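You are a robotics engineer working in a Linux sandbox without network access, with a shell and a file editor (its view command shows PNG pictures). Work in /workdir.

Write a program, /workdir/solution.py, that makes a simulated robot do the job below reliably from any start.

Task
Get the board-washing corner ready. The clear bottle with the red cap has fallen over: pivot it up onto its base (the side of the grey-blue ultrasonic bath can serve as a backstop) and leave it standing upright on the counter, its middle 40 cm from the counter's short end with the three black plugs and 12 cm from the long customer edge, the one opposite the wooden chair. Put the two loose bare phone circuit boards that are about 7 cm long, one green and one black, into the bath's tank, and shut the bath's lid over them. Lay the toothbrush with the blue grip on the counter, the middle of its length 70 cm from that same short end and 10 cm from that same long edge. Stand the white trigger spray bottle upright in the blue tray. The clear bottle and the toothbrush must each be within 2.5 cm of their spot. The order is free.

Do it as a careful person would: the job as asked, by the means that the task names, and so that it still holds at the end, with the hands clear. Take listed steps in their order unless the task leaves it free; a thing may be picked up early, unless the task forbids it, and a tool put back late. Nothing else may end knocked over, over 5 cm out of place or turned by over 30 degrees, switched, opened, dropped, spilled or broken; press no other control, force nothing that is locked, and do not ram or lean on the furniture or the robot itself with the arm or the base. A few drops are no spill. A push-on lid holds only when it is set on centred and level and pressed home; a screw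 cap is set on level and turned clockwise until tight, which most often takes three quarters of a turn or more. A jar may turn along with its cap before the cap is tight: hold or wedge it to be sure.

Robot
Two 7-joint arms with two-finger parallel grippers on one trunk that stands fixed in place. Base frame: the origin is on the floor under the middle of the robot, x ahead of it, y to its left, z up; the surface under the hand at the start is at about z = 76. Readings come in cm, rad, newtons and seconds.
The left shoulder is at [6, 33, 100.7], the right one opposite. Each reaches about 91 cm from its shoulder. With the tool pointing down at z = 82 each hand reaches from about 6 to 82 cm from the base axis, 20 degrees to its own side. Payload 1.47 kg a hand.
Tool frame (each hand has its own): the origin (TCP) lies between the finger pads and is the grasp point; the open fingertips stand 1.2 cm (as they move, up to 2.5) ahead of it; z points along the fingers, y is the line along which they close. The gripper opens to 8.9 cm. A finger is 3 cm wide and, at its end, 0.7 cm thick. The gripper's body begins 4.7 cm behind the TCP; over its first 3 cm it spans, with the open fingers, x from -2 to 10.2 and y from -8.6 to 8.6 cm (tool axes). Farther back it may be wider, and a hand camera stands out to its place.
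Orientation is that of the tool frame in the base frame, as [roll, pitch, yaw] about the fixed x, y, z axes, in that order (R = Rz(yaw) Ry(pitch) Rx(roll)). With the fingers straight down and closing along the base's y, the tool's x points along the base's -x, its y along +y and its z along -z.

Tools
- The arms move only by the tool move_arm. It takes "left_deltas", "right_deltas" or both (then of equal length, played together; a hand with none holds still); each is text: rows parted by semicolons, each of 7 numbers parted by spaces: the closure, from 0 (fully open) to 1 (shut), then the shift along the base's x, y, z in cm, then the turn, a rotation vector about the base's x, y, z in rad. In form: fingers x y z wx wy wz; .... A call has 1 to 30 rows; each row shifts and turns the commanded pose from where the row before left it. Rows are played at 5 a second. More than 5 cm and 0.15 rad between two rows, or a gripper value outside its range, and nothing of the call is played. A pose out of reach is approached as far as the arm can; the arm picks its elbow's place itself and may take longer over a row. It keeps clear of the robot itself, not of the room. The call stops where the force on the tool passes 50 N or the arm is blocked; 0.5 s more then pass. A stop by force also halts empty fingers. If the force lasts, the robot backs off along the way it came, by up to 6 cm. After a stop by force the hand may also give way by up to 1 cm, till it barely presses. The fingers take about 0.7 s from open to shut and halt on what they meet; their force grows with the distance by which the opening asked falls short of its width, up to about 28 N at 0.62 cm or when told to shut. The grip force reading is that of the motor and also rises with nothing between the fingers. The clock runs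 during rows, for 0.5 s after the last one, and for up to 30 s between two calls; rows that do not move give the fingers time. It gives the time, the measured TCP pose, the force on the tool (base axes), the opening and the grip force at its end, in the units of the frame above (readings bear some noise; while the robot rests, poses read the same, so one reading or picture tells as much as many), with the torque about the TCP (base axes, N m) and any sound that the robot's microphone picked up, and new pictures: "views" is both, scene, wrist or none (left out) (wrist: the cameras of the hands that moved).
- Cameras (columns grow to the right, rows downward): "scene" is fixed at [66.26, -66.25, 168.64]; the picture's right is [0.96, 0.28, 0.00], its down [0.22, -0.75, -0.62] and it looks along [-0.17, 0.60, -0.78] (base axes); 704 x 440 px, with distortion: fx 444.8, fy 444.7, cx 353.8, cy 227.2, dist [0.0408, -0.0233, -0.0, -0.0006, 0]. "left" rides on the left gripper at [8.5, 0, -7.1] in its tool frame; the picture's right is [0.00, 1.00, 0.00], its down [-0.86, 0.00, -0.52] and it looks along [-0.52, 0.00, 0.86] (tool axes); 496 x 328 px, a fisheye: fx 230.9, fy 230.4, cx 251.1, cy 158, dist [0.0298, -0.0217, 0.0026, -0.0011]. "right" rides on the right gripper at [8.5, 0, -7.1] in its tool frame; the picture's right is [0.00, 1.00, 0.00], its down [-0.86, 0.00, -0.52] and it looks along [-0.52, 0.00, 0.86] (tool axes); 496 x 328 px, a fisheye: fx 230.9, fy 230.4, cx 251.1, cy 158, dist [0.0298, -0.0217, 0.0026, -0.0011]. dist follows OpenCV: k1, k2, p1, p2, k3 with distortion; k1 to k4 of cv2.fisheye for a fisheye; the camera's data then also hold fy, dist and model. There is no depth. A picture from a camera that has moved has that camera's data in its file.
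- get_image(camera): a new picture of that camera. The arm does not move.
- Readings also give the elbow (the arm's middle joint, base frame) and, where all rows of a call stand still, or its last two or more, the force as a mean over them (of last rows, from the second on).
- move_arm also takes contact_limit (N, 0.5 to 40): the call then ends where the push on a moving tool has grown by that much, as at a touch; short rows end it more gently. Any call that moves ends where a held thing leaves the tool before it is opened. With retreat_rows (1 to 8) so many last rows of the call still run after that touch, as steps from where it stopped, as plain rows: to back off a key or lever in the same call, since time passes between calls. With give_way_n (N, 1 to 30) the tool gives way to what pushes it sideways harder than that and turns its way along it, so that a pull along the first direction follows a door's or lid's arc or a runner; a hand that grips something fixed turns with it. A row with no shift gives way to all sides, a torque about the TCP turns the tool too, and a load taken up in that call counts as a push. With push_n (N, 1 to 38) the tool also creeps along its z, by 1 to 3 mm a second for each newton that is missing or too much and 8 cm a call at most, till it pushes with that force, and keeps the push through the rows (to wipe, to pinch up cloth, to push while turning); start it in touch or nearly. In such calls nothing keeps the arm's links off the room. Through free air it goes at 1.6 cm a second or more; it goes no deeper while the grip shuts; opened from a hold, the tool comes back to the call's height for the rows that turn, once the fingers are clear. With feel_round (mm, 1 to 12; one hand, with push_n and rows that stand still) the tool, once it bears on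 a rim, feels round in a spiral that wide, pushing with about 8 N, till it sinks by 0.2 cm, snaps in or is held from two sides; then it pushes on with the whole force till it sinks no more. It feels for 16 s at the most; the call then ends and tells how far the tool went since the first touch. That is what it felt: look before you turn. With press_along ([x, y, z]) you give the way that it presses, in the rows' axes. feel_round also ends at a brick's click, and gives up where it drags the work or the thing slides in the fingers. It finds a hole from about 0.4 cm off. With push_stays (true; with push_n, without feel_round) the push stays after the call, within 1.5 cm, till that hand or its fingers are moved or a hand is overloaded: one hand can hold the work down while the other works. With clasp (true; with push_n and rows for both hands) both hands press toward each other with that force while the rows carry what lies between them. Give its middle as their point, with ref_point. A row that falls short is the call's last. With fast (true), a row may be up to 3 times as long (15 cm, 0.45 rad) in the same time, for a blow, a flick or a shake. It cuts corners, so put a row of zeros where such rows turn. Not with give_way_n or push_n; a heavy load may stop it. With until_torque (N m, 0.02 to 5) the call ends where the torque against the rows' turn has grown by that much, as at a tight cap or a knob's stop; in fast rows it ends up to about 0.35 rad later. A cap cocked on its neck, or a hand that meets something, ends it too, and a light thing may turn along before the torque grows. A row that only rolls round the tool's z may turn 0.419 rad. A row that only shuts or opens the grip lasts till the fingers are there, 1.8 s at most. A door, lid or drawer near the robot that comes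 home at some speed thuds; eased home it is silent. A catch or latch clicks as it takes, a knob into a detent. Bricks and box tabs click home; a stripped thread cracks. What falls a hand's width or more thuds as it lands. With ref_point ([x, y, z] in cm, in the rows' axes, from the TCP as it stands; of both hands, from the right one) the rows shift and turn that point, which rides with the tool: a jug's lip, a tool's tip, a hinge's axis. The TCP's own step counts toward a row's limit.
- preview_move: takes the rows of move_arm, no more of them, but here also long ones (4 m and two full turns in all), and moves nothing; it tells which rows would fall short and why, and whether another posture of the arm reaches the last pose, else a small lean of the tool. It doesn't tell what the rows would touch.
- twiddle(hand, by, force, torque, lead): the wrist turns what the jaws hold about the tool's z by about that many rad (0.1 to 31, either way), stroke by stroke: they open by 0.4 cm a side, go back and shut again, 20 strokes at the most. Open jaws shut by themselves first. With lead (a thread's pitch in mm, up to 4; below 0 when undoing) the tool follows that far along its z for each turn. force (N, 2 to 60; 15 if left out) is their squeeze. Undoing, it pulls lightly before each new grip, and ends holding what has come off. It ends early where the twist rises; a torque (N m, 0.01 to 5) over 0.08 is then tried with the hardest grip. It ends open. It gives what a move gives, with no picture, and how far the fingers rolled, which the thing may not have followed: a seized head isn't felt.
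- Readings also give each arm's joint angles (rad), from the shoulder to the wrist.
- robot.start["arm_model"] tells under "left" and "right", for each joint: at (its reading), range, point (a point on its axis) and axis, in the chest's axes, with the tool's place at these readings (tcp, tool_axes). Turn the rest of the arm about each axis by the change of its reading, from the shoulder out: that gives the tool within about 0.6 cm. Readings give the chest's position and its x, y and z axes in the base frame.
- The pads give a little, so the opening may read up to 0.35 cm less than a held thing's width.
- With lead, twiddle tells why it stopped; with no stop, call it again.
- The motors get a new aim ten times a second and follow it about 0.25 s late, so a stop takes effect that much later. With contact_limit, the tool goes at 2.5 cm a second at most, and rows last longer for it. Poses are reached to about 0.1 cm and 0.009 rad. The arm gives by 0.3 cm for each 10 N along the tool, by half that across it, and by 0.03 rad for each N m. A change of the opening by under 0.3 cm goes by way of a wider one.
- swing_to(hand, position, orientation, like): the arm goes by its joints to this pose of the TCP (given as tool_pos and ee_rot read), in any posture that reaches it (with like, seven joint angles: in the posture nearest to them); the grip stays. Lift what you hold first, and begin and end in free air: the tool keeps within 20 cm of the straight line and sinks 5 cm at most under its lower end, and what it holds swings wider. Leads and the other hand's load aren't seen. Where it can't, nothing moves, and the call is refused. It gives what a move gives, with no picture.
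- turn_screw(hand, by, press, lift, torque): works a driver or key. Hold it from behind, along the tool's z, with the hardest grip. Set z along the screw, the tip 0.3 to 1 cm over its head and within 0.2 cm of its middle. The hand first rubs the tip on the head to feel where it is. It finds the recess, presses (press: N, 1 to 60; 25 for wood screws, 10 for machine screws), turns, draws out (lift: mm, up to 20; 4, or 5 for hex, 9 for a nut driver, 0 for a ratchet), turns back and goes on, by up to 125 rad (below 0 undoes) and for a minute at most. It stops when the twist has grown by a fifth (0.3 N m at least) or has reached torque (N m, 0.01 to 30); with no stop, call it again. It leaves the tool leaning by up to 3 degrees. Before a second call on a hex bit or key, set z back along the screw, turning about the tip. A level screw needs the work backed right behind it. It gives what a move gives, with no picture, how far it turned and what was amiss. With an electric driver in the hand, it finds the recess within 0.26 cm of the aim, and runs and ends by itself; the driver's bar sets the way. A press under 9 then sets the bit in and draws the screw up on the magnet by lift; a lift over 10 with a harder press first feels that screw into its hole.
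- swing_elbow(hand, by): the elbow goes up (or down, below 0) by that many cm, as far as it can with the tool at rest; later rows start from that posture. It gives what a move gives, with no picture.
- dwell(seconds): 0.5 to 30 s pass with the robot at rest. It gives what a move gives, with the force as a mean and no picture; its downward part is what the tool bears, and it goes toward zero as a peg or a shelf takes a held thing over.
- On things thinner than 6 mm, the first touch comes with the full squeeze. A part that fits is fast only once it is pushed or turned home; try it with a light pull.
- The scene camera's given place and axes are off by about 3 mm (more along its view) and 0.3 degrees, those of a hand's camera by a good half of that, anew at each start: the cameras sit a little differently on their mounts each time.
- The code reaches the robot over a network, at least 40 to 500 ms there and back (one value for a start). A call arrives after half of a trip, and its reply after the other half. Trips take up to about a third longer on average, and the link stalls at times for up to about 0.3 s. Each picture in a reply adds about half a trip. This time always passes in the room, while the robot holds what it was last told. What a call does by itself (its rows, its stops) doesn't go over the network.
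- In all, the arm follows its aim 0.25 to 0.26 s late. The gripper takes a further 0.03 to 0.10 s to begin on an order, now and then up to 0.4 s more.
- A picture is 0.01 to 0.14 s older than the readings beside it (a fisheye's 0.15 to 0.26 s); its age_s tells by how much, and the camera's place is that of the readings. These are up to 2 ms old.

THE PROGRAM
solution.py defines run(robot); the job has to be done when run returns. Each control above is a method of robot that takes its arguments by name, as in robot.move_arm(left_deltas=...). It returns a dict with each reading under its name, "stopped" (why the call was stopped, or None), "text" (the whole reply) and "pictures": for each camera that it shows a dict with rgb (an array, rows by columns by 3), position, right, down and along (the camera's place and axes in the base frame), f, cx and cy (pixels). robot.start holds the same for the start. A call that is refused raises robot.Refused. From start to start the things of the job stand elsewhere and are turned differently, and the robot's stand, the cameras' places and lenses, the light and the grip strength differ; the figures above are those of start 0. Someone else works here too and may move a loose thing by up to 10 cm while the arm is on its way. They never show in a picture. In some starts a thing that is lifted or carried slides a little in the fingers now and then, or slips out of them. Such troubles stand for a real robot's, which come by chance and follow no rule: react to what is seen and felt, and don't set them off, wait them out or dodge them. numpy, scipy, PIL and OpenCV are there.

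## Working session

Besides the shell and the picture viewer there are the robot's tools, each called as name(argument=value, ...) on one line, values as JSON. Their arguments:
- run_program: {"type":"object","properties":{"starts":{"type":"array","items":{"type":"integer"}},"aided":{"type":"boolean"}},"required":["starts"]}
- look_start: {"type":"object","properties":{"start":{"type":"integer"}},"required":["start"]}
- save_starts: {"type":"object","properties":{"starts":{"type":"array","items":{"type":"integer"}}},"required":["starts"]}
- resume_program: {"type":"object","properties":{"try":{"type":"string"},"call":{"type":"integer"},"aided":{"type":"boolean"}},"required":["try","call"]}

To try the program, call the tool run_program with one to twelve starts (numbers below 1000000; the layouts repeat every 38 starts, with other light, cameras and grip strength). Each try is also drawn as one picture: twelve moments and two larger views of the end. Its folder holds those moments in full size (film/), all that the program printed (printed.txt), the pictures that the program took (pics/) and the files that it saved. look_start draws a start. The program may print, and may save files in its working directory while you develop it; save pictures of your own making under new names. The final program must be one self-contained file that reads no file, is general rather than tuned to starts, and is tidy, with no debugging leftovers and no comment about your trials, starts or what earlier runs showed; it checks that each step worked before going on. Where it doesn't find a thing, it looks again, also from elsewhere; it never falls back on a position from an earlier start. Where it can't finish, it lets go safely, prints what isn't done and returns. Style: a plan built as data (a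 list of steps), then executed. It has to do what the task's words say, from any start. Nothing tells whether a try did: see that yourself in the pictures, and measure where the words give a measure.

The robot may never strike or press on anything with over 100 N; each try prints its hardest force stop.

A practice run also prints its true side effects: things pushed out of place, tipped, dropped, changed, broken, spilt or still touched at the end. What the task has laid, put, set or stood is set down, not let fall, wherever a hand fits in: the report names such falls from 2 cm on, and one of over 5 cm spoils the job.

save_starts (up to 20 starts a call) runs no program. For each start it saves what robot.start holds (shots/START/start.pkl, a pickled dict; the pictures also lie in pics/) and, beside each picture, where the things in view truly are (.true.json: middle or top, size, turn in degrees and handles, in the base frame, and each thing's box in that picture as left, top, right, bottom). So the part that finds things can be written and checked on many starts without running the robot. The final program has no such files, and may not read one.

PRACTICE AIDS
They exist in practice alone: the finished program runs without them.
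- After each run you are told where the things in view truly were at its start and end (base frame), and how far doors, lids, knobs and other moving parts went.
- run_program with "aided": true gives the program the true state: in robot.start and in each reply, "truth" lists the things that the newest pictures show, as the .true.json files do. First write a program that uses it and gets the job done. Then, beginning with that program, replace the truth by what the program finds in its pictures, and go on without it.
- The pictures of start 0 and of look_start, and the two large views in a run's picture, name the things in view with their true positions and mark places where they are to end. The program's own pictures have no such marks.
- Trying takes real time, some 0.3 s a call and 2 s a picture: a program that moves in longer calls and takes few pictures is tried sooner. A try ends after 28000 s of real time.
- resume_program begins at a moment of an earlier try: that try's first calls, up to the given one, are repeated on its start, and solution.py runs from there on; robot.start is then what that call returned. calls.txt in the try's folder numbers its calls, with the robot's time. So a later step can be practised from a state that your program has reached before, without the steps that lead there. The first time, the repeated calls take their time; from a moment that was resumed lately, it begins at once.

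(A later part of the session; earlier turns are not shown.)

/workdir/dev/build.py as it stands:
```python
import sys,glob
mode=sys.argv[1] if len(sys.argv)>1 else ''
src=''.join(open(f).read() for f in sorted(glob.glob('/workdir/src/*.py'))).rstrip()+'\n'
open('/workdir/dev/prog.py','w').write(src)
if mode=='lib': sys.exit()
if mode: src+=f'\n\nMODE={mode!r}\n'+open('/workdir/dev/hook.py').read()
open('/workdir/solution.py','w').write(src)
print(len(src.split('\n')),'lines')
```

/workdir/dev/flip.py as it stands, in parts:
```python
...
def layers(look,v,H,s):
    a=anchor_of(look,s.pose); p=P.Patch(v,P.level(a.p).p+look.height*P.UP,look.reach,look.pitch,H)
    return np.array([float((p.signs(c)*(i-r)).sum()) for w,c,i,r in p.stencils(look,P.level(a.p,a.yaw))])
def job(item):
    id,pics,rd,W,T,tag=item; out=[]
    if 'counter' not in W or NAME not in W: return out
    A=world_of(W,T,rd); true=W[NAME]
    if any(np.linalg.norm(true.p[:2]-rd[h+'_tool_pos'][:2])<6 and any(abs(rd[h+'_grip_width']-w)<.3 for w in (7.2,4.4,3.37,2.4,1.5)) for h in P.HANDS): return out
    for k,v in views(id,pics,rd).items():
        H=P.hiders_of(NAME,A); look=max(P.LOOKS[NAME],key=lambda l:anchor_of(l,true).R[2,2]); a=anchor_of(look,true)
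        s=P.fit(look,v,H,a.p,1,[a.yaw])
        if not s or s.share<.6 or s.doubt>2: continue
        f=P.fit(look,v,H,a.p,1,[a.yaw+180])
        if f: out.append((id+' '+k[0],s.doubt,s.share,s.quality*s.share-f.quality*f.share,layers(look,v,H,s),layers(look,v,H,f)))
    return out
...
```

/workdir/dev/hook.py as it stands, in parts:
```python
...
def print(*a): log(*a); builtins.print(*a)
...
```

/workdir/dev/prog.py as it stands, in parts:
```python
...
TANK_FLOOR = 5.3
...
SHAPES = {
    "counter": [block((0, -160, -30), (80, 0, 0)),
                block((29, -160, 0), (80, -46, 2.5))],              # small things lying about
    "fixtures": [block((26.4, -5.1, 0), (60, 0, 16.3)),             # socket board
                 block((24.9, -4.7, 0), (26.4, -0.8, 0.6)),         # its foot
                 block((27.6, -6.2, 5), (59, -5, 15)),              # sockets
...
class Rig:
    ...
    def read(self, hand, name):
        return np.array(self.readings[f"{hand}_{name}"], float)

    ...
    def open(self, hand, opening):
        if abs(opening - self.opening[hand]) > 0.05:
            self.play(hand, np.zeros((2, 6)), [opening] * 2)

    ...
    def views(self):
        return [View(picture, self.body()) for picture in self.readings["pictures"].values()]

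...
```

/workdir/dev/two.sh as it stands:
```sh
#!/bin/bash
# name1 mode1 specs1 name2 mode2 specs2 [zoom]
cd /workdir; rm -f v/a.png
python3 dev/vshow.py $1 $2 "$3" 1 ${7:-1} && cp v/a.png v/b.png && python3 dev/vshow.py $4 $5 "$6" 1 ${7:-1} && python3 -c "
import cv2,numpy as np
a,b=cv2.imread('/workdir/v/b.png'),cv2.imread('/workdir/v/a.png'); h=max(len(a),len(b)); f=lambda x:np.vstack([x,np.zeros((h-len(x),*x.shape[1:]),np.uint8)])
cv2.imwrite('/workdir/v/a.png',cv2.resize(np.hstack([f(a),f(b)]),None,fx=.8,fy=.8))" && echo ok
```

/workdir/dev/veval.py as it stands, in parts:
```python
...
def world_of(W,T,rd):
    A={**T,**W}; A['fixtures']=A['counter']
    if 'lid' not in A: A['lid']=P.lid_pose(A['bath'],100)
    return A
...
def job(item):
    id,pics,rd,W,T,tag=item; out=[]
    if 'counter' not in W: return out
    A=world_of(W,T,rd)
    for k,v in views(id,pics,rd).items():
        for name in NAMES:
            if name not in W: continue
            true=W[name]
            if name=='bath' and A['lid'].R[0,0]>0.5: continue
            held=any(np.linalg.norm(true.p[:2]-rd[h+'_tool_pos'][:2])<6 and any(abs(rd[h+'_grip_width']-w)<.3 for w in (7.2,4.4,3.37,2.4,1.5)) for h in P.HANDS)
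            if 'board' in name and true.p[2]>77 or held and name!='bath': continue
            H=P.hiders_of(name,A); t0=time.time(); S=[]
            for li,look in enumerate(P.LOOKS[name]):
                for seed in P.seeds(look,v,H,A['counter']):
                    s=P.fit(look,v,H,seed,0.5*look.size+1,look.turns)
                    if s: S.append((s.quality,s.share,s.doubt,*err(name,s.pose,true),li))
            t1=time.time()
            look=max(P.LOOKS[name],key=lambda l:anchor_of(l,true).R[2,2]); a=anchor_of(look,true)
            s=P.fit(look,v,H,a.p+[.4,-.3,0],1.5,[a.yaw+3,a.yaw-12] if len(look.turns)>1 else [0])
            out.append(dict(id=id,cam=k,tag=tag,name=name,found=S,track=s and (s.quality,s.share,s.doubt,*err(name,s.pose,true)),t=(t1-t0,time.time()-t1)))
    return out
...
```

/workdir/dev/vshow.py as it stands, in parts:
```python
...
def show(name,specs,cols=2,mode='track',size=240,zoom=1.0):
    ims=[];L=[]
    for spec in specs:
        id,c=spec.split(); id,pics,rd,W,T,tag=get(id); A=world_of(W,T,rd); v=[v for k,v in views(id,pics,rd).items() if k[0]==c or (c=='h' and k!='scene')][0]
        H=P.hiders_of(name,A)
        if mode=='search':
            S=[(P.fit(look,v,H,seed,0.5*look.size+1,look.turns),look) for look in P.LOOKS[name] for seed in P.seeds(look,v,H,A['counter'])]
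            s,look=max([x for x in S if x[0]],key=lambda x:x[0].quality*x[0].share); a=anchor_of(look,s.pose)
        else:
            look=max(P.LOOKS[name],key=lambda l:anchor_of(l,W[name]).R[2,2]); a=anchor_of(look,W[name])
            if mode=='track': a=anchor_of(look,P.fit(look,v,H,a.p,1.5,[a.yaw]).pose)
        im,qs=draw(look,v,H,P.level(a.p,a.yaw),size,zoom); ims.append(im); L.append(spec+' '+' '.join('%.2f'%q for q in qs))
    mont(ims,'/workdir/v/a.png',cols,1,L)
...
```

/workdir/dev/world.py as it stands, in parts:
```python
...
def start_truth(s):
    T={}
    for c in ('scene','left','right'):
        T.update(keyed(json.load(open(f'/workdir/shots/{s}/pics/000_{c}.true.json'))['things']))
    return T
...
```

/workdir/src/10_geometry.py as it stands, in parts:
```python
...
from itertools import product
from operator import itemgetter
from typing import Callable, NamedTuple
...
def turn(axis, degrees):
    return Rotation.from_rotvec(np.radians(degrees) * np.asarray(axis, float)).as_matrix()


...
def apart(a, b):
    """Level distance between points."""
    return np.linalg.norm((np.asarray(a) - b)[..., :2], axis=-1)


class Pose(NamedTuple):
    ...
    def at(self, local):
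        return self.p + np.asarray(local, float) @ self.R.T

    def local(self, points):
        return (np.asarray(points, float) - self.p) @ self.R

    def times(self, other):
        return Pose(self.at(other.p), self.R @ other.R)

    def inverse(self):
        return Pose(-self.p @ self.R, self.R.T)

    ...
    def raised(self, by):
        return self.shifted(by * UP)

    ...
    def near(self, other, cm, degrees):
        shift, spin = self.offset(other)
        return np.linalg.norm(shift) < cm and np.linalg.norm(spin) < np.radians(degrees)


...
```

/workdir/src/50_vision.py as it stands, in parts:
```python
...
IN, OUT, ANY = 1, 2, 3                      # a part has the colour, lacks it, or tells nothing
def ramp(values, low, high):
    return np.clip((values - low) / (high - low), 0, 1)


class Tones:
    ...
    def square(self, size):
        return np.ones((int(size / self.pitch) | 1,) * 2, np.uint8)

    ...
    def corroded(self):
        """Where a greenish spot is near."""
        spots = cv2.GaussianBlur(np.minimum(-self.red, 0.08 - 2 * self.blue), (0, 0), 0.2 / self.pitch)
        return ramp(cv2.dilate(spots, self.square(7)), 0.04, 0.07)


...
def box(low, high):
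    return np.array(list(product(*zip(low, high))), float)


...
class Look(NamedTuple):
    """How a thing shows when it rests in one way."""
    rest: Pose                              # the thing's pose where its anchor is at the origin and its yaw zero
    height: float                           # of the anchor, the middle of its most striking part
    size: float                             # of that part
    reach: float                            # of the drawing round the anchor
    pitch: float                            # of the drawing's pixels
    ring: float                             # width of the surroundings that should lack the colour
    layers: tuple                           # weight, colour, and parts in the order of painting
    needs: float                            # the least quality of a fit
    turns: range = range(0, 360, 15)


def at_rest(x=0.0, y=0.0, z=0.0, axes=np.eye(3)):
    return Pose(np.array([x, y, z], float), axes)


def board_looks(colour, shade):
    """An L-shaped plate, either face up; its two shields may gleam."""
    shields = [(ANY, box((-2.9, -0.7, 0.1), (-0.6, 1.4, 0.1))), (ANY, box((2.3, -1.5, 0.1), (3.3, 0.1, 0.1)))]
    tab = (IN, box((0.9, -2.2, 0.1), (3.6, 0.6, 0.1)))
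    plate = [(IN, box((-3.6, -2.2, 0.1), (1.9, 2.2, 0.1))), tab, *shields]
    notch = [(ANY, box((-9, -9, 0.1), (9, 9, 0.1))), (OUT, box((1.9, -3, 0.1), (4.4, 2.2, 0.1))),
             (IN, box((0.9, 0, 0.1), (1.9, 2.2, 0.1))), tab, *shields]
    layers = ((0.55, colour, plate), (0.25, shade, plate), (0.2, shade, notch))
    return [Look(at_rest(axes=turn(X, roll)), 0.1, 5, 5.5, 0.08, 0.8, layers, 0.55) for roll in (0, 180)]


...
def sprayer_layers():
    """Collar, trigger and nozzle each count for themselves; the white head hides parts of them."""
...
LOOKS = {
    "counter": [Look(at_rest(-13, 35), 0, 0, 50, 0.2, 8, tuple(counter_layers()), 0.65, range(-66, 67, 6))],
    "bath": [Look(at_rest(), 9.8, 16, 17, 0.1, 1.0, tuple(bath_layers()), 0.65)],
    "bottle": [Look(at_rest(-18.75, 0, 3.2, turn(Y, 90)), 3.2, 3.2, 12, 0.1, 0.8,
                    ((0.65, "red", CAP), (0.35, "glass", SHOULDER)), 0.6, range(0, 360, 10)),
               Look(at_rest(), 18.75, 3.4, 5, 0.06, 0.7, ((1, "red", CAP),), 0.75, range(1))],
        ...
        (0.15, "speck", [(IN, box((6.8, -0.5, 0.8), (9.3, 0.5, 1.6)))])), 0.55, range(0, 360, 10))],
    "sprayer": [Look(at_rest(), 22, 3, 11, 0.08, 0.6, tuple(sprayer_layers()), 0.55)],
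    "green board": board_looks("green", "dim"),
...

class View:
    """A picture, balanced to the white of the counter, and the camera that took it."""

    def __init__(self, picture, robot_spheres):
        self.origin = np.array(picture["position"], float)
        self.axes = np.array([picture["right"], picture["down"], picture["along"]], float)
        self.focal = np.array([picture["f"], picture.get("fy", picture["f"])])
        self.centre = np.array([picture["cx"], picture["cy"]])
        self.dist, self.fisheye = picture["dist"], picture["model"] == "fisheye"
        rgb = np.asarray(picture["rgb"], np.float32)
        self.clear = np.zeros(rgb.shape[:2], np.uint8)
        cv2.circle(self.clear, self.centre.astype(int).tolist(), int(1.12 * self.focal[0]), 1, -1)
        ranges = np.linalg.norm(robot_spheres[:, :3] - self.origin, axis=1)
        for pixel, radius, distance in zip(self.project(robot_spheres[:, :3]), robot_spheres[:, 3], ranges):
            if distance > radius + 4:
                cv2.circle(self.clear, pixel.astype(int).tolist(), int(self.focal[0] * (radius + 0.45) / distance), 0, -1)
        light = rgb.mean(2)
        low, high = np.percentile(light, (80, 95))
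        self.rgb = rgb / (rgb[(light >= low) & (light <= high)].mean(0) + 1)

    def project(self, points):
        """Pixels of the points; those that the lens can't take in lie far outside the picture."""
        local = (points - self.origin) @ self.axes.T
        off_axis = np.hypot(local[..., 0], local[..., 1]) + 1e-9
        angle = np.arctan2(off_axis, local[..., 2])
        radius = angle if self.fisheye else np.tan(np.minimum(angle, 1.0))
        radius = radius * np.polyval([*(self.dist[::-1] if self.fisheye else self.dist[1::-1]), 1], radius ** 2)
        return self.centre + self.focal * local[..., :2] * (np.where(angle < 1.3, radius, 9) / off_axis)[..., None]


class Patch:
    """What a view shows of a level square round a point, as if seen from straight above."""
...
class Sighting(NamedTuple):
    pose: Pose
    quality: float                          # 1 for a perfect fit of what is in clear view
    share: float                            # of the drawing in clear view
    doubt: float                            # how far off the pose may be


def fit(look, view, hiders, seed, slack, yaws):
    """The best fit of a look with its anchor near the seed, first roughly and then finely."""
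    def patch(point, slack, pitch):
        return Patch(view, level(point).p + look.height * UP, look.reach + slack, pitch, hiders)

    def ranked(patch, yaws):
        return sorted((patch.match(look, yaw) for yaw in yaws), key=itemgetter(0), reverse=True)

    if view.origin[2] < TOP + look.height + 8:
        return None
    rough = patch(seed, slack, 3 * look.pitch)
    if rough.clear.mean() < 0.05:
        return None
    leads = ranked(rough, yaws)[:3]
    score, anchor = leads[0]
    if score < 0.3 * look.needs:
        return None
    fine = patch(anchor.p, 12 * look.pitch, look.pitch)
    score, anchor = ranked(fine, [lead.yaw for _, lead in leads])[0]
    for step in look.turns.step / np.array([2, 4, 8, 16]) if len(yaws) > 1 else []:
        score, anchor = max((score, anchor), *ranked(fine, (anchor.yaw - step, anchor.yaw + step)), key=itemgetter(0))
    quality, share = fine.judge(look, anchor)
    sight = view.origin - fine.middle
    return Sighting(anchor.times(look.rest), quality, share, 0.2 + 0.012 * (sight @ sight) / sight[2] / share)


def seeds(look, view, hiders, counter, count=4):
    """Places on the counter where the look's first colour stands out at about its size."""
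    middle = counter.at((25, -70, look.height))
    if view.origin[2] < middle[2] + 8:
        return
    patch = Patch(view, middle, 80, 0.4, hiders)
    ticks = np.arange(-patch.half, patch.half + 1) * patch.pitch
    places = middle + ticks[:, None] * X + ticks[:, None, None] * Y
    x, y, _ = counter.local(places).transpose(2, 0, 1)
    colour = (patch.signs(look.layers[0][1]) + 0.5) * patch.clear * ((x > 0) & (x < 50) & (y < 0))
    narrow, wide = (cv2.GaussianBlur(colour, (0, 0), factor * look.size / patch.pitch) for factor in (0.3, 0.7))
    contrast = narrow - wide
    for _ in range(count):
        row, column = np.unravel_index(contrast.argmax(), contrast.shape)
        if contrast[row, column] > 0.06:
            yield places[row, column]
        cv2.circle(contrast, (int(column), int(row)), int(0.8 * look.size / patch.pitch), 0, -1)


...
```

View /workdir/v/a.png

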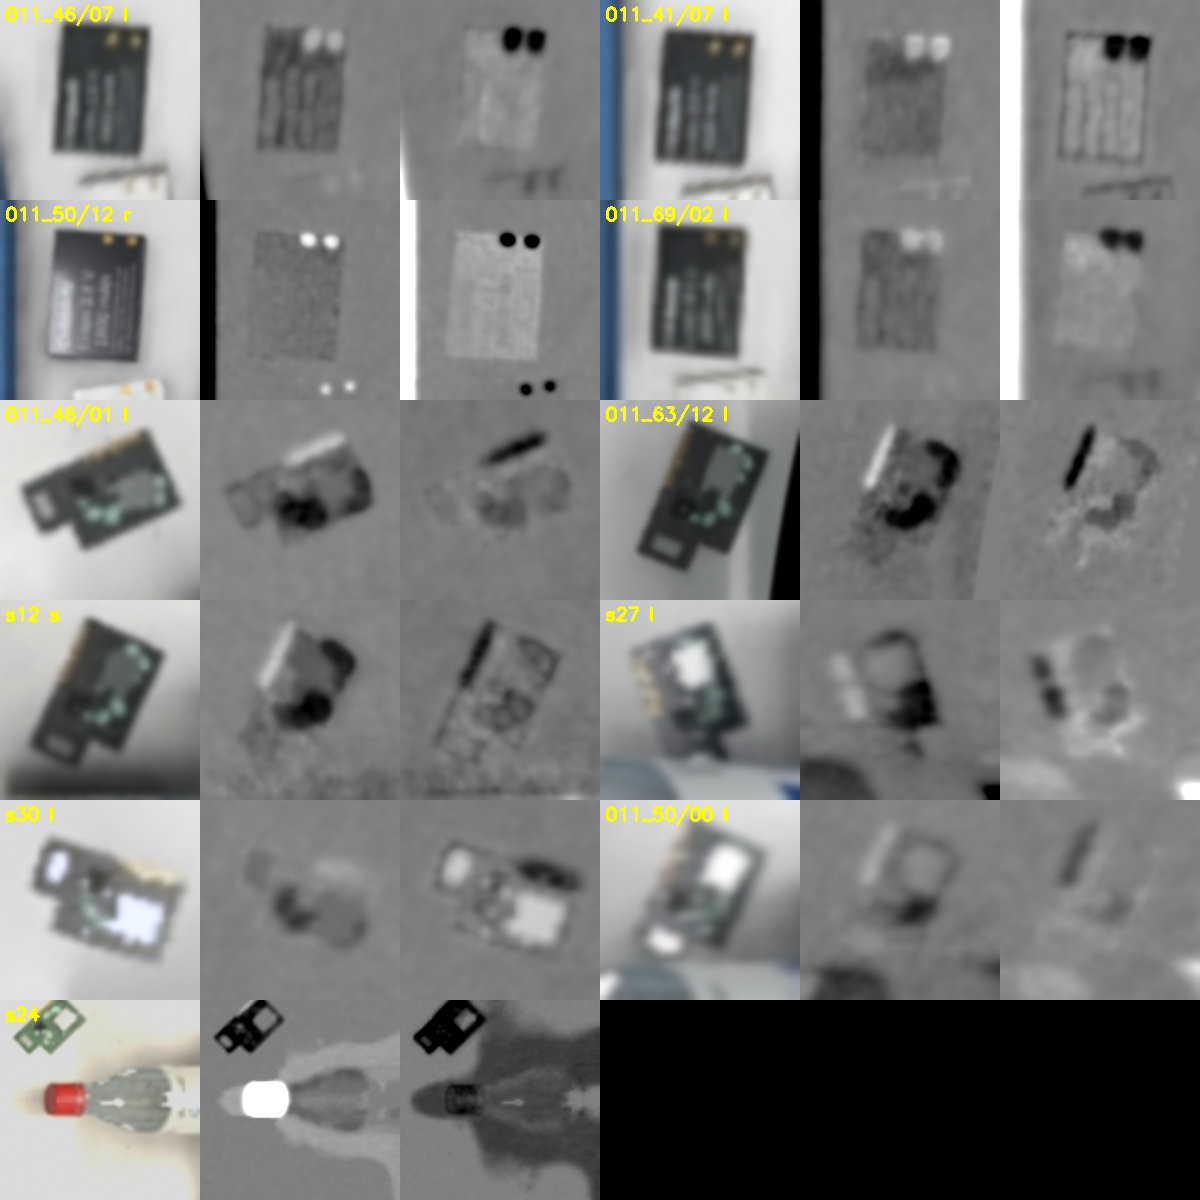

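```bash
cd /workdir && export OMP_NUM_THREADS=1 && python3 - <<'E'
s=open('src/50_vision.py').read()
s=s.replace('''np.minimum(-self.red, 0.08 - 2 * self.blue), (0, 0), 0.2 / self.pitch)
        return ramp(cv2.dilate(spots, self.square(7)), 0.04, 0.07)''','''-self.red - 2 * np.maximum(self.blue, 0), (0, 0), 0.2 / self.pitch)
        return ramp(cv2.dilate(spots, self.square(7)), 0.05, 0.09)''')
s=s.replace('''        light = rgb.mean(2)
        low, high = np.percentile(light, (80, 95))
        self.rgb = rgb / (rgb[(light >= low) & (light <= high)].mean(0) + 1)
''','''        self.rgb = balanced(rgb)
''')
s=s.replace('''class View:''','''def balanced(rgb):
    """Scales a picture so that the counter's white becomes 1; burnt-out pixels stay without colour."""
    light = rgb.mean(2) + 1
    white = np.percentile(light, 88)
    sound = np.where(rgb.max(2) < 250, light, 0)
    bright = sound >= min(0.85 * white, np.percentile(sound, 96))
    cast = np.median((rgb[bright] + 1) / light[bright, None], axis=0)
    return (np.minimum(rgb / cast, 255 / cast.max()) / white).astype(np.float32)


class View:''')
a=s.index('def seeds(')
s=s[:a]+'''def seeds(look, view, hiders, counter, allowed):
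    """Allowed places where the look's first colour stands out at about its size."""
    middle = counter.at((25, -70, look.height))
    if view.origin[2] < middle[2] + 8:
        return
    patch = Patch(view, middle, 80, 0.4, hiders)
    ticks = np.arange(-patch.half, patch.half + 1) * patch.pitch
    places = middle + ticks[:, None] * X + ticks[:, None, None] * Y
    colour = (patch.signs(look.layers[0][1]) + 0.5) * patch.clear * (counter.local(places)[..., 0] > 0)
    narrow, wide = (cv2.GaussianBlur(colour, (0, 0), factor * look.size / patch.pitch) for factor in (0.3, 0.7))
    contrast = (narrow - wide) * allowed(places)
    for _ in range(4):
        row, column = np.unravel_index(contrast.argmax(), contrast.shape)
        if contrast[row, column] > 0.06:
            yield places[row, column]
        cv2.circle(contrast, (int(column), int(row)), int(0.8 * look.size / patch.pitch), 0, -1)


def hiders_of(name, things):
    """Corners of the boxes that may hide the thing."""
    own = {name, "counter", "robot", *{"bath": ["lid"]}.get(name, [])}
    return [pose.at(box(middle - half - radius, middle + half + radius))
            for other, pose in things.items() if other not in own for middle, half, radius in SHAPES[other]]


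def surest(sightings):
    """Of the convincing sightings that agree with the best one, that with the least doubt."""
    good = [seen for seen in sightings if seen and seen.margin > 0 and seen.share > 0.6 and seen.doubt < 3]
    best = max(good, key=lambda seen: seen.margin * seen.share ** 2 / (1 + seen.doubt), default=None)
    return min((seen for seen in good if seen.pose.near(best.pose, 3, 20)), key=attrgetter("doubt"), default=None)


def look_of(name, pose):
    """The look of a thing that rests in this pose, and the pose of that look's anchor."""
    anchors = [(look, pose.times(look.rest.inverse())) for look in LOOKS[name]]
    return max(anchors, key=lambda entry: entry[1].R[2, 2])


def track(name, views, things, slack):
    """Looks for a thing round its last pose.

    Returns a sighting, if any, and whether what can be seen of that place speaks against the pose.
    """
    (usual, anchor), hiders = look_of(name, things[name]), hiders_of(name, things)
    glimpses = [fit(usual, view, hiders, anchor.p, 0.6, [anchor.yaw]) for view in views]
    glimpses = [seen for seen in glimpses if seen and seen.share > 0.3]
    if not glimpses and slack < 4:
        return None, False
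    looks = [look for look in LOOKS[name] if look.height == usual.height]
    sighting = surest(fit(look, view, hiders, anchor.p, slack, look.turns) for look in looks for view in views)
    if not sighting and any(seen.margin > 0 and seen.doubt < 3 and apart(seen.pose.p, things[name].p) < 1 for seen in glimpses):
        sighting = Sighting(things[name], 0, 0, np.inf)
    return sighting, not sighting


def detect(name, views, things):
    """Looks for a thing on the part of the counter where it belongs, and near its last pose."""
    counter, hiders = things["counter"], hiders_of(name, things)

    def allowed(look, places):
        x, y, _ = np.moveaxis(counter.local(places), -1, 0)
        return (x < look.depth) & (y < 0) | (apart(places, things[name].p) < 13 if name in things else False)

    found = [fit(look, view, hiders, seed, look.size / 2 + 1, look.turns) for look in LOOKS[name] for view in views
             for seed in seeds(look, view, hiders, counter, partial(allowed, look))]
    return surest(seen for seen in found if seen and allowed(LOOKS[name][0], seen.pose.p))


def find_counter(views):
    look = LOOKS["counter"][0]
    return surest(fit(look, view, [], 50 * X, 45, look.turns) for view in views)


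def find_in_tank(name, views, things):
    looks = [look._replace(rest=look.rest.raised(TANK_FLOOR), height=TANK_FLOOR + 0.3, needs=0.4) for look in LOOKS[name]]
    hiders = hiders_of(name, things)
    return surest(fit(look, view, hiders, things["bath"].p, 3.5, look.turns) for look in looks for view in views)


'''
s=s.replace('''    quality: float                          # 1 for a perfect fit of what is in clear view
''','''    margin: float                           # by which the fit of what is in clear view beats the look's needs
''').replace('anchor.times(look.rest), quality, share,','anchor.times(look.rest), quality - look.needs, share,')
s=s.replace('''    turns: range = range(0, 360, 15)
''','''    turns: range = range(0, 360, 15)
    depth: float = 45                       # from the customer edge, within which it is first looked for
''')
s=s.replace('''    return [Look(at_rest(axes=turn(X, roll)), 0.1, 5, 5.5, 0.08, 0.8, layers, 0.55) for roll in (0, 180)]''',
'''    return [Look(at_rest(axes=turn(X, roll)), 0.1, 5, 5.5, 0.08, 0.8, layers, needs, depth=28)
            for roll, needs in ((0, 0.56), (180, 0.63))]''')
s=s.replace('tuple(sprayer_layers()), 0.55)','tuple(sprayer_layers()), 0.55, depth=30)')
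s=s.replace('''    if score < 0.3 * look.needs:
        return None
''','')
open('src/50_vision.py','w').write(s)
s=open('src/10_geometry.py').read()
s=s.replace('from operator import itemgetter','from operator import attrgetter, itemgetter')
open('src/10_geometry.py','w').write(s)
for f in ('veval','flip','vshow'):
    s=open(f'dev/{f}.py').read()
    s=s.replace("P.seeds(look,v,H,A['counter'])","P.seeds(look,v,H,A['counter'],lambda p:A['counter'].local(p)[...,0]<45)")
    s=s.replace('s.quality','(s.margin+look.needs)').replace('f.quality','(f.margin+look.needs)').replace('x[0].quality','x[0].margin')
    open(f'dev/{f}.py','w').write(s)
E
python3 dev/build.py lib; time python3 dev/veval.py black_board,bottle,green_board 4
```

```text
== black board 87 time [0.7  0.04]
 doubt 0-0.6 n=4 q(2,10,50) [0.78 0.78 0.79] err(50,90,100) [0.27 0.36 0.38] yaw [1.22 1.69 1.69] bias [-0.1   0.26]
 doubt 0.6-1.1 n=18 q(2,10,50) [0.55 0.62 0.73] err(50,90,100) [0.26 0.38 0.66] yaw [0.75 1.69 1.69] bias [0.05 0.03]
 doubt 1.1-2 n=27 q(2,10,50) [0.36 0.53 0.78] err(50,90,100) [0.48 1.44 2.23] yaw [0.75 3.56 4.5 ] bias [ 0.05 -0.1 ]
 doubt 2-3 n=10 q(2,10,50) [0.69 0.71 0.77] err(50,90,100) [0.45 1.07 1.07] yaw [0.75 2.62 2.62] bias [0.25 0.35]
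 false: 0.64 1.0 1.9 1.2 180 011_63/10 s; 0.64 1.0 1.9 1.2 170 011_63/10 s; 0.64 0.94 2.5 0.3 170 011_67/07 s; 0.62 1.0 2.3 1.1 178 011_67/07 s; 0.6 1.0 1.5 1.3 170 s12 s; 0.6 0.75 2.8 0.3 170 s28 s; 0.59 1.0 1.6 32.4 28 s12 l; 0.57 1.0 1.7 31.2 170 011_69/00 l;
 missed by search: 1 [('s12', 's', np.float64(1.5))]
 lowest: 0.52 1.0 1.0 s20 l; 0.61 1.0 0.8 011_50/01 l; 0.63 0.88 0.8 011_50/09 l; 0.63 1.0 0.9 s4 l; 0.64 1.0 1.1 s28 l; 0.67 0.95 0.7 011_63/10 l;
== bottle 168 time [0.26 0.02]
 doubt 0-0.6 n=16 q(2,10,50) [0.74 0.81 0.85] err(50,90,100) [0.19 0.35 0.42] yaw [0.   0.25 3.  ] bias [0.19 0.06]
 doubt 0.6-1.1 n=36 q(2,10,50) [0.63 0.68 0.77] err(50,90,100) [0.25 0.49 0.73] yaw [0.5  2.   3.25] bias [0.11 0.  ]
 doubt 1.1-2 n=33 q(2,10,50) [0.52 0.58 0.83] err(50,90,100) [0.38 0.78 1.2 ] yaw [0.   1.12 4.5 ] bias [0.03 0.02]
 doubt 2-3 n=34 q(2,10,50) [0.3  0.52 0.82] err(50,90,100) [0.62 1.01 2.85] yaw [0.   2.   8.25] bias [-0.14  0.18]
 false: 0.67 0.91 2.5 9.0 0 011_67/11 s; 0.67 0.91 2.5 9.0 0 011_67/11 s; 0.67 0.91 2.5 9.0 0 011_67/11 s; 0.67 0.91 2.5 9.0 0 011_67/11 s; 0.67 0.77 2.6 9.0 0 011_63/10 s; 0.67 0.77 2.6 9.0 0 011_63/10 s; 0.38 1.0 1.8 0.5 91 s4 s; 0.38 1.0 1.8 0.5 91 s4 s;
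 missed by search: 0 []
 lowest: 0.53 1.0 1.1 s4 r; 0.59 1.0 0.9 011_41/02 l; 0.65 1.0 0.8 s24 l; 0.65 1.0 0.8 s28 l; 0.68 1.0 1.0 s20 r; 0.69 1.0 0.8 s4 l;
== green board 102 time [0.64 0.04]
 doubt 0-0.6 n=5 q(2,10,50) [0.76 0.76 0.77] err(50,90,100) [0.1  0.35 0.48] yaw [0.75 1.31 1.69] bias [0.01 0.02]
 doubt 0.6-1.1 n=19 q(2,10,50) [0.68 0.77 0.81] err(50,90,100) [0.33 0.48 1.13] yaw [ 0.75  1.69 17.06] bias [-0.03 -0.05]
 doubt 1.1-2 n=33 q(2,10,50) [0.63 0.65 0.82] err(50,90,100) [0.45 0.94 2.36] yaw [0.75 5.63 6.38] bias [ 0.1 -0. ]
 doubt 2-3 n=10 q(2,10,50) [0.83 0.83 0.84] err(50,90,100) [0.26 1.11 1.63] yaw [0.75 0.75 0.75] bias [ 0.15 -0.2 ]
 false: 0.76 0.94 1.5 0.4 170 011_70/00 r; 0.7 0.83 2.8 1.2 170 011_58/09 s; 0.69 0.78 3.0 1.2 175 011_58/09 s; 0.69 0.77 1.5 2.1 170 011_67/03 r; 0.69 0.77 1.5 1.8 170 011_67/03 r; 0.67 0.69 0.9 0.5 170 011_50/09 l; 0.67 0.69 0.9 0.5 170 011_50/09 l; 0.59 0.87 0.8 2.3 148 011_50/09 l;
 missed by search: 2 [('011_50/09', 'l', np.float64(0.9)), ('011_67/03', 'r', np.float64(1.4))]
 lowest: 0.64 0.72 0.9 011_50/09 l; 0.69 1.0 1.1 011_69/00 l; 0.76 1.0 0.5 011_73/27 l; 0.76 1.0 0.6 011_44/10 r; 0.76 1.0 1.1 011_70/00 l; 0.77 1.0 0.5 011_52/13 l;
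real	1m36.815s
user	3m4.910s
sys	0m0.747s
```

```bash
cd /workdir && export OMP_NUM_THREADS=1 && dev/two.sh black_board track "s12 s,011_63/10 s,011_67/07 s,s20 l,011_50/01 l,s4 l" black_board search "s12 s,011_63/10 s,011_67/07 s,s12 l,011_69/00 l"
```

```text
ok
```

View /workdir/v/a.png

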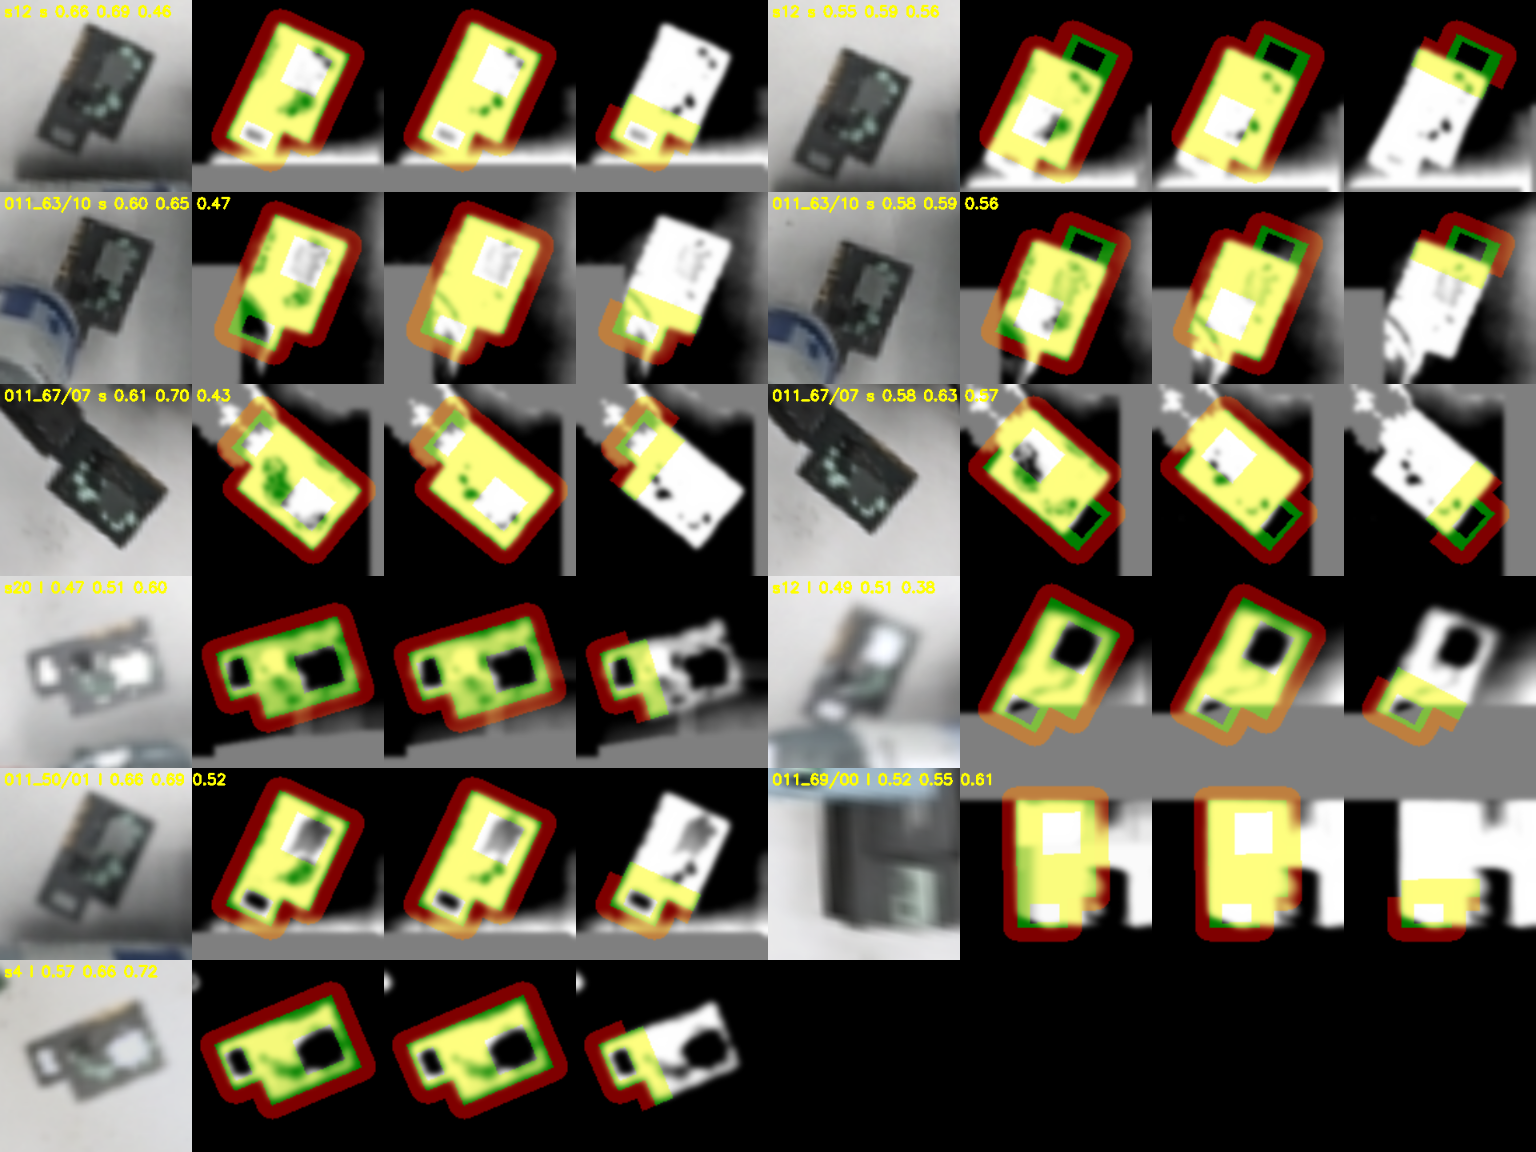

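```bash
cd /workdir && export OMP_NUM_THREADS=1 && python3 - <<'E'
s=open('src/50_vision.py').read()
a=s.index('    tab = (IN'); b=s.index('    return [Look(at_rest(axes')
s=s[:a]+'''    main, tab = box((-3.6, -2.2, 0.1), (1.9, 2.2, 0.1)), box((1.9, -2.2, 0.1), (3.6, 0.6, 0.1))
    plate = [(IN, main), (IN, tab), *shields]
    layers = ((0.55, colour, plate), (0.25, shade, plate), (0.2, shade, [(IN, tab), (ANY, main), *shields]))
'''+s[b:]
s=s.replace('((0, 0.56), (180, 0.63))','((0, 0.54), (180, 0.61))')
open('src/50_vision.py','w').write(s)
E
python3 dev/build.py lib; time python3 dev/veval.py black_board,green_board 4
```

```text
== black board 87 time [0.67 0.04]
 doubt 0-0.6 n=4 q(2,10,50) [0.77 0.77 0.78] err(50,90,100) [0.28 0.42 0.46] yaw [1.69 1.69 1.69] bias [-0.11  0.27]
 doubt 0.6-1.1 n=18 q(2,10,50) [0.53 0.61 0.72] err(50,90,100) [0.28 0.37 0.58] yaw [1.69 1.97 2.62] bias [0.02 0.03]
 doubt 1.1-2 n=27 q(2,10,50) [0.37 0.52 0.77] err(50,90,100) [0.43 1.37 2.15] yaw [1.69 2.62 4.5 ] bias [-0.02 -0.04]
 doubt 2-3 n=10 q(2,10,50) [0.68 0.72 0.76] err(50,90,100) [0.38 1.02 1.02] yaw [1.69 2.62 2.62] bias [0.24 0.34]
 false: 0.67 0.7 2.9 0.1 -179 s28 s; 0.59 0.99 1.7 32.4 28 s12 l; 0.59 0.77 2.7 0.4 170 s28 s; 0.56 0.99 1.7 30.9 -172 011_69/00 l; 0.55 1.0 1.7 37.9 170 s20 l; 0.55 1.0 1.7 31.1 170 011_69/00 l; 0.54 1.0 1.0 44.0 170 011_46/06 l; 0.53 1.0 1.0 43.9 60 011_46/06 l;
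 missed by search: 0 []
 lowest: 0.5 1.0 1.0 s20 l; 0.61 0.88 0.8 011_50/09 l; 0.61 1.0 0.9 s4 l; 0.61 1.0 1.1 s28 l; 0.62 1.0 0.8 011_50/01 l; 0.64 1.0 0.9 011_70/00 l;
== green board 102 time [0.63 0.04]
 doubt 0-0.6 n=5 q(2,10,50) [0.75 0.75 0.76] err(50,90,100) [0.08 0.35 0.48] yaw [0.75 0.75 0.75] bias [-0.06  0.06]
 doubt 0.6-1.1 n=19 q(2,10,50) [0.6  0.75 0.8 ] err(50,90,100) [0.32 0.49 2.18] yaw [0.75 1.69 4.5 ] bias [-0.06 -0.05]
 doubt 1.1-2 n=32 q(2,10,50) [0.64 0.65 0.82] err(50,90,100) [0.47 0.8  0.95] yaw [0.75 2.53 3.56] bias [0.1  0.02]
 doubt 2-3 n=9 q(2,10,50) [0.82 0.82 0.84] err(50,90,100) [0.25 1.14 1.62] yaw [0.75 0.75 0.75] bias [ 0.15 -0.2 ]
 false: 0.7 0.96 1.5 0.5 170 011_70/00 r; 0.63 0.72 0.9 0.4 170 011_50/09 l; 0.61 0.81 2.9 1.0 170 011_58/09 s; 0.59 0.77 1.5 1.7 170 011_67/03 r; 0.58 0.87 0.8 2.3 148 011_50/09 l; 0.58 0.87 0.8 2.3 148 011_50/09 l; 0.57 0.93 2.6 1.9 147 011_58/09 s; 0.55 0.9 2.6 7.5 -143 011_70/04 r;
 missed by search: 0 []
 lowest: 0.52 0.95 0.7 011_50/09 l; 0.68 1.0 1.2 011_69/00 l; 0.73 1.0 1.1 011_70/00 l; 0.74 1.0 0.6 011_44/10 r; 0.75 1.0 0.5 011_73/27 l; 0.76 1.0 0.5 011_52/13 l;
real	1m9.802s
user	2m13.664s
sys	0m0.623s
```

```bash
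cd /workdir && export OMP_NUM_THREADS=1 && cat > /tmp/t.py <<'E'
import sys; sys.path.insert(0,'/workdir/dev')
from veval import *
def job(item):
    id,pics,rd,W,T,tag=item
    if 'bath' not in W or 'counter' not in W: return
    A=world_of(W,T,rd); out=None
    for k,p in pics.items():
        l=W['bath'].local(np.array(p['position']))
        if k=='scene' or np.hypot(l[0],l[1])>13 or 'lid' in tag: continue
        if any(abs(rd[h+'_grip_width']-7.2)<.3 for h in P.HANDS): continue
        v=views(id,{k:p},rd)[k]; out=f'{id} {np.round(l)} '
        for n in P.BOARDS:
            B={a:b for a,b in A.items() if a not in P.BOARDS}
            looks=[look._replace(rest=look.rest.raised(P.TANK_FLOOR),height=P.TANK_FLOOR+.3,needs=0) for look in P.LOOKS[n]]
            S=[P.fit(look,v,P.hiders_of(n,B),A['bath'].p,3.5,look.turns) for look in looks]; s=max(S,key=lambda s:s.margin*s.share)
            t=A.get(n); out+=f"| {n[:5]} {'IN z%.1f'%t.p[2] if t is not None and t.p[2]>78 else '--      '} q{s.margin:.2f} sh{s.share:.2f} "+('e%.1f'%P.apart(s.pose.p,t.p) if t is not None and t.p[2]>78 else '    ')
    return out
from multiprocessing import Pool
for l in Pool(2).imap(job,list(looks('01[01]*',False))):
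    if l: print(l)
E
python3 /tmp/t.py; python3 - <<'E'
import sys; sys.path.insert(0,'/workdir/dev')
import world, prog as P, numpy as np
T=world.start_truth(0); print([k for k in T if 'bath' in k or 'ultra' in k or 'lid' in k]); print({k:v for k,v in T['ultrasonic bath'].items()} if 'ultrasonic bath' in T else '')
E
```

```text
010_0/08 [ 9. -0. 32.] | green IN z81.3 q0.60 sh1.00 e0.2| black --       q0.51 sh0.67     
010_0/12 [-11.   3.  36.] | green IN z81.3 q0.22 sh0.35 e6.3| black --       q0.04 sh0.11     
010_0/15 [ 9.  0. 32.] | green IN z81.3 q0.21 sh0.62 e3.7| black IN z81.6 q0.52 sh1.00 e0.5
010_10/06 [ 7.  0. 35.] | green --       q0.20 sh0.72     | black IN z81.3 q0.50 sh0.93 e0.4
010_10/09 [-9.  8. 36.] | green --       q0.16 sh0.20     | black IN z81.3 q0.10 sh0.17 e6.2
010_10/18 [ 7.  0. 35.] | green IN z81.6 q0.54 sh0.91 e0.3| black IN z81.3 q0.32 sh0.67 e2.5
010_11/02 [-5. -0. 48.] | green --       q0.20 sh0.65     | black --       q0.34 sh0.65     
010_11/06 [10.  0. 32.] | green --       q0.22 sh0.27     | black IN z81.3 q0.45 sh1.00 e0.2
010_11/15 [ 9.  0. 32.] | green IN z81.6 q0.54 sh1.00 e0.1| black IN z81.3 q0.31 sh0.50 e3.0
010_11/16 [-9. -9. 35.] | green IN z81.6 q0.23 sh0.40 e4.9| black IN z81.3 q0.24 sh0.42 e4.9
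011_41/02 [-1.  0. 48.] | green --       q0.14 sh0.36     | black --       q0.38 sh0.30     
011_41/07 [ 9.  0. 32.] | green IN z81.3 q0.58 sh1.00 e0.2| black --       q0.38 sh1.00     
011_41/10 [-10.  -6.  36.] | green IN z81.3 q0.13 sh0.06 e5.8| black --       q0.05 sh0.04     
011_41/15 [ 9.  0. 32.] | green IN z81.3 q0.24 sh1.00 e0.7| black IN z81.6 q0.51 sh1.00 e0.3
011_43/02 [-11.   0.  49.] | green --       q0.22 sh0.61     | black --       q0.30 sh0.61     
011_43/07 [ 9. -0. 32.] | green --       q0.18 sh1.00     | black IN z81.3 q0.57 sh0.99 e0.2
011_43/10 [-9. -8. 36.] | green --       q0.25 sh0.39     | black IN z81.3 q0.36 sh0.35 e4.8
011_43/15 [ 9.  0. 32.] | green IN z81.6 q0.50 sh1.00 e0.0| black IN z81.3 q0.39 sh0.96 e0.2
011_44/02 [-11.  -0.  49.] | green --       q0.21 sh0.62     | black --       q0.27 sh0.62     
011_44/07 [ 9. -0. 32.] | green --       q0.23 sh1.00     | black IN z81.3 q0.47 sh1.00 e0.3
011_44/15 [ 9. -0. 32.] | green IN z81.6 q0.52 sh1.00 e0.3| black IN z81.3 q0.36 sh0.98 e0.2
011_44/16 [-10.  -8.  36.] | green IN z81.6 q0.14 sh0.39 e5.4| black IN z81.3 q0.11 sh0.23 e5.6
011_46/02 [-11.  -0.  49.] | green --       q0.22 sh0.61     | black --       q0.30 sh0.61     
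011_46/07 [ 9. -0. 32.] | green IN z81.3 q0.61 sh1.00 e0.3| black --       q0.45 sh1.00     
011_46/10 [ 9. -0. 32.] | green IN z81.3 q0.24 sh1.00 e0.4| black IN z81.6 q0.48 sh1.00 e0.5
011_46/13 [-8. -8. 36.] | green IN z81.3 q0.13 sh0.20 e5.1| black IN z81.6 q0.10 sh0.21 e5.1
011_50/02 [-11.   0.  49.] | green --       q0.22 sh0.62     | black --       q0.34 sh0.62     
011_50/09 [-10.  -8.  36.] | green --       q0.10 sh0.19     | black --       q-2273.65 sh0.00     
011_52/02 [-11.  -0.  49.] | green --       q0.22 sh0.60     | black --       q0.30 sh0.60     
011_52/07 [ 9.  0. 32.] | green --       q0.27 sh1.00     | black IN z81.3 q0.58 sh1.00 e0.0
011_52/10 [-10.   5.  36.] | green --       q0.16 sh0.41     | black IN z81.3 q0.05 sh0.13 e5.6
011_52/15 [10.  0. 32.] | green IN z81.6 q0.59 sh0.99 e0.1| black IN z81.3 q0.45 sh1.00 e0.1
011_58/02 [-11.   0.  49.] | green --       q0.22 sh0.61     | black --       q0.30 sh0.61     
011_58/09 [-10.  -9.  36.] | green --       q0.11 sh0.17     | black IN z82.5 q-0.01 sh0.12 e7.4
011_58/14 [ 7.  0. 34.] | green IN z82.1 q0.65 sh0.89 e0.2| black IN z82.3 q0.35 sh0.79 e2.7
011_63/02 [-11.  -0.  49.] | green --       q0.22 sh0.61     | black --       q0.34 sh0.61     
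011_63/07 [ 7. -0. 34.] | green IN z81.3 q0.61 sh0.97 e0.1| black --       q0.41 sh0.66     
011_63/10 [-11.  -1.  36.] | green IN z81.3 q0.02 sh0.10 e6.2| black --       q0.00 sh0.10     
011_63/18 [ 7. -0. 34.] | green IN z81.3 q0.22 sh1.00 e0.5| black IN z81.6 q0.47 sh0.97 e0.3
011_67/02 [-11.  -0.  49.] | green --       q0.22 sh0.60     | black --       q0.29 sh0.61     
011_67/09 [ 7. -0. 35.] | green --       q0.26 sh0.58     | black IN z81.3 q0.58 sh0.95 e0.3
011_67/14 [ 7.  0. 34.] | green IN z81.6 q0.58 sh0.95 e0.3| black IN z81.3 q0.42 sh0.58 e2.4
011_67/15 [-9. -9. 36.] | green IN z81.6 q0.19 sh0.36 e4.8| black IN z81.3 q0.13 sh0.35 e4.6
011_69/02 [-11.  -0.  49.] | green --       q0.22 sh0.62     | black --       q0.31 sh0.62     
011_69/07 [ 7. -0. 34.] | green IN z81.3 q0.63 sh1.00 e0.2| black --       q0.47 sh0.70     
011_69/10 [-9. -5. 36.] | green IN z81.3 q0.08 sh0.16 e5.9| black --       q0.04 sh0.15     
011_69/15 [ 7. -0. 34.] | green IN z81.3 q0.27 sh0.66 e2.2| black IN z81.6 q0.32 sh1.00 e1.5
011_70/02 [-10.  -5.  49.] | green --       q0.21 sh0.64     | black --       q0.37 sh0.64     
011_70/07 [ 9.  0. 32.] | green IN z81.3 q0.62 sh1.00 e0.2| black --       q0.42 sh0.69     
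011_70/10 [ 9. -0. 32.] | green IN z81.3 q0.21 sh0.61 e3.7| black IN z81.6 q0.42 sh0.93 e0.7
011_70/13 [-12.   0.  36.] | green IN z81.3 q-0.06 sh0.03 e4.3| black IN z81.6 q-0.58 sh0.01 e3.1
011_73/02 [-11.  -0.  48.] | green --       q0.21 sh0.62     | black --       q0.27 sh0.62     
011_73/07 [ 8. -0. 34.] | green --       q0.18 sh0.41     | black IN z81.3 q0.51 sh0.96 e0.2
011_73/13 [-9.  8. 36.] | green --       q0.24 sh0.45     | black IN z81.3 q0.23 sh0.45 e6.0
011_73/29 [ 7. -0. 34.] | green IN z81.6 q0.54 sh1.00 e0.1| black IN z81.3 q0.40 sh0.58 e2.5
['bath fluid bottle', 'ultrasonic tank_top', 'bath lid', 'lid', 'bath start key']
```

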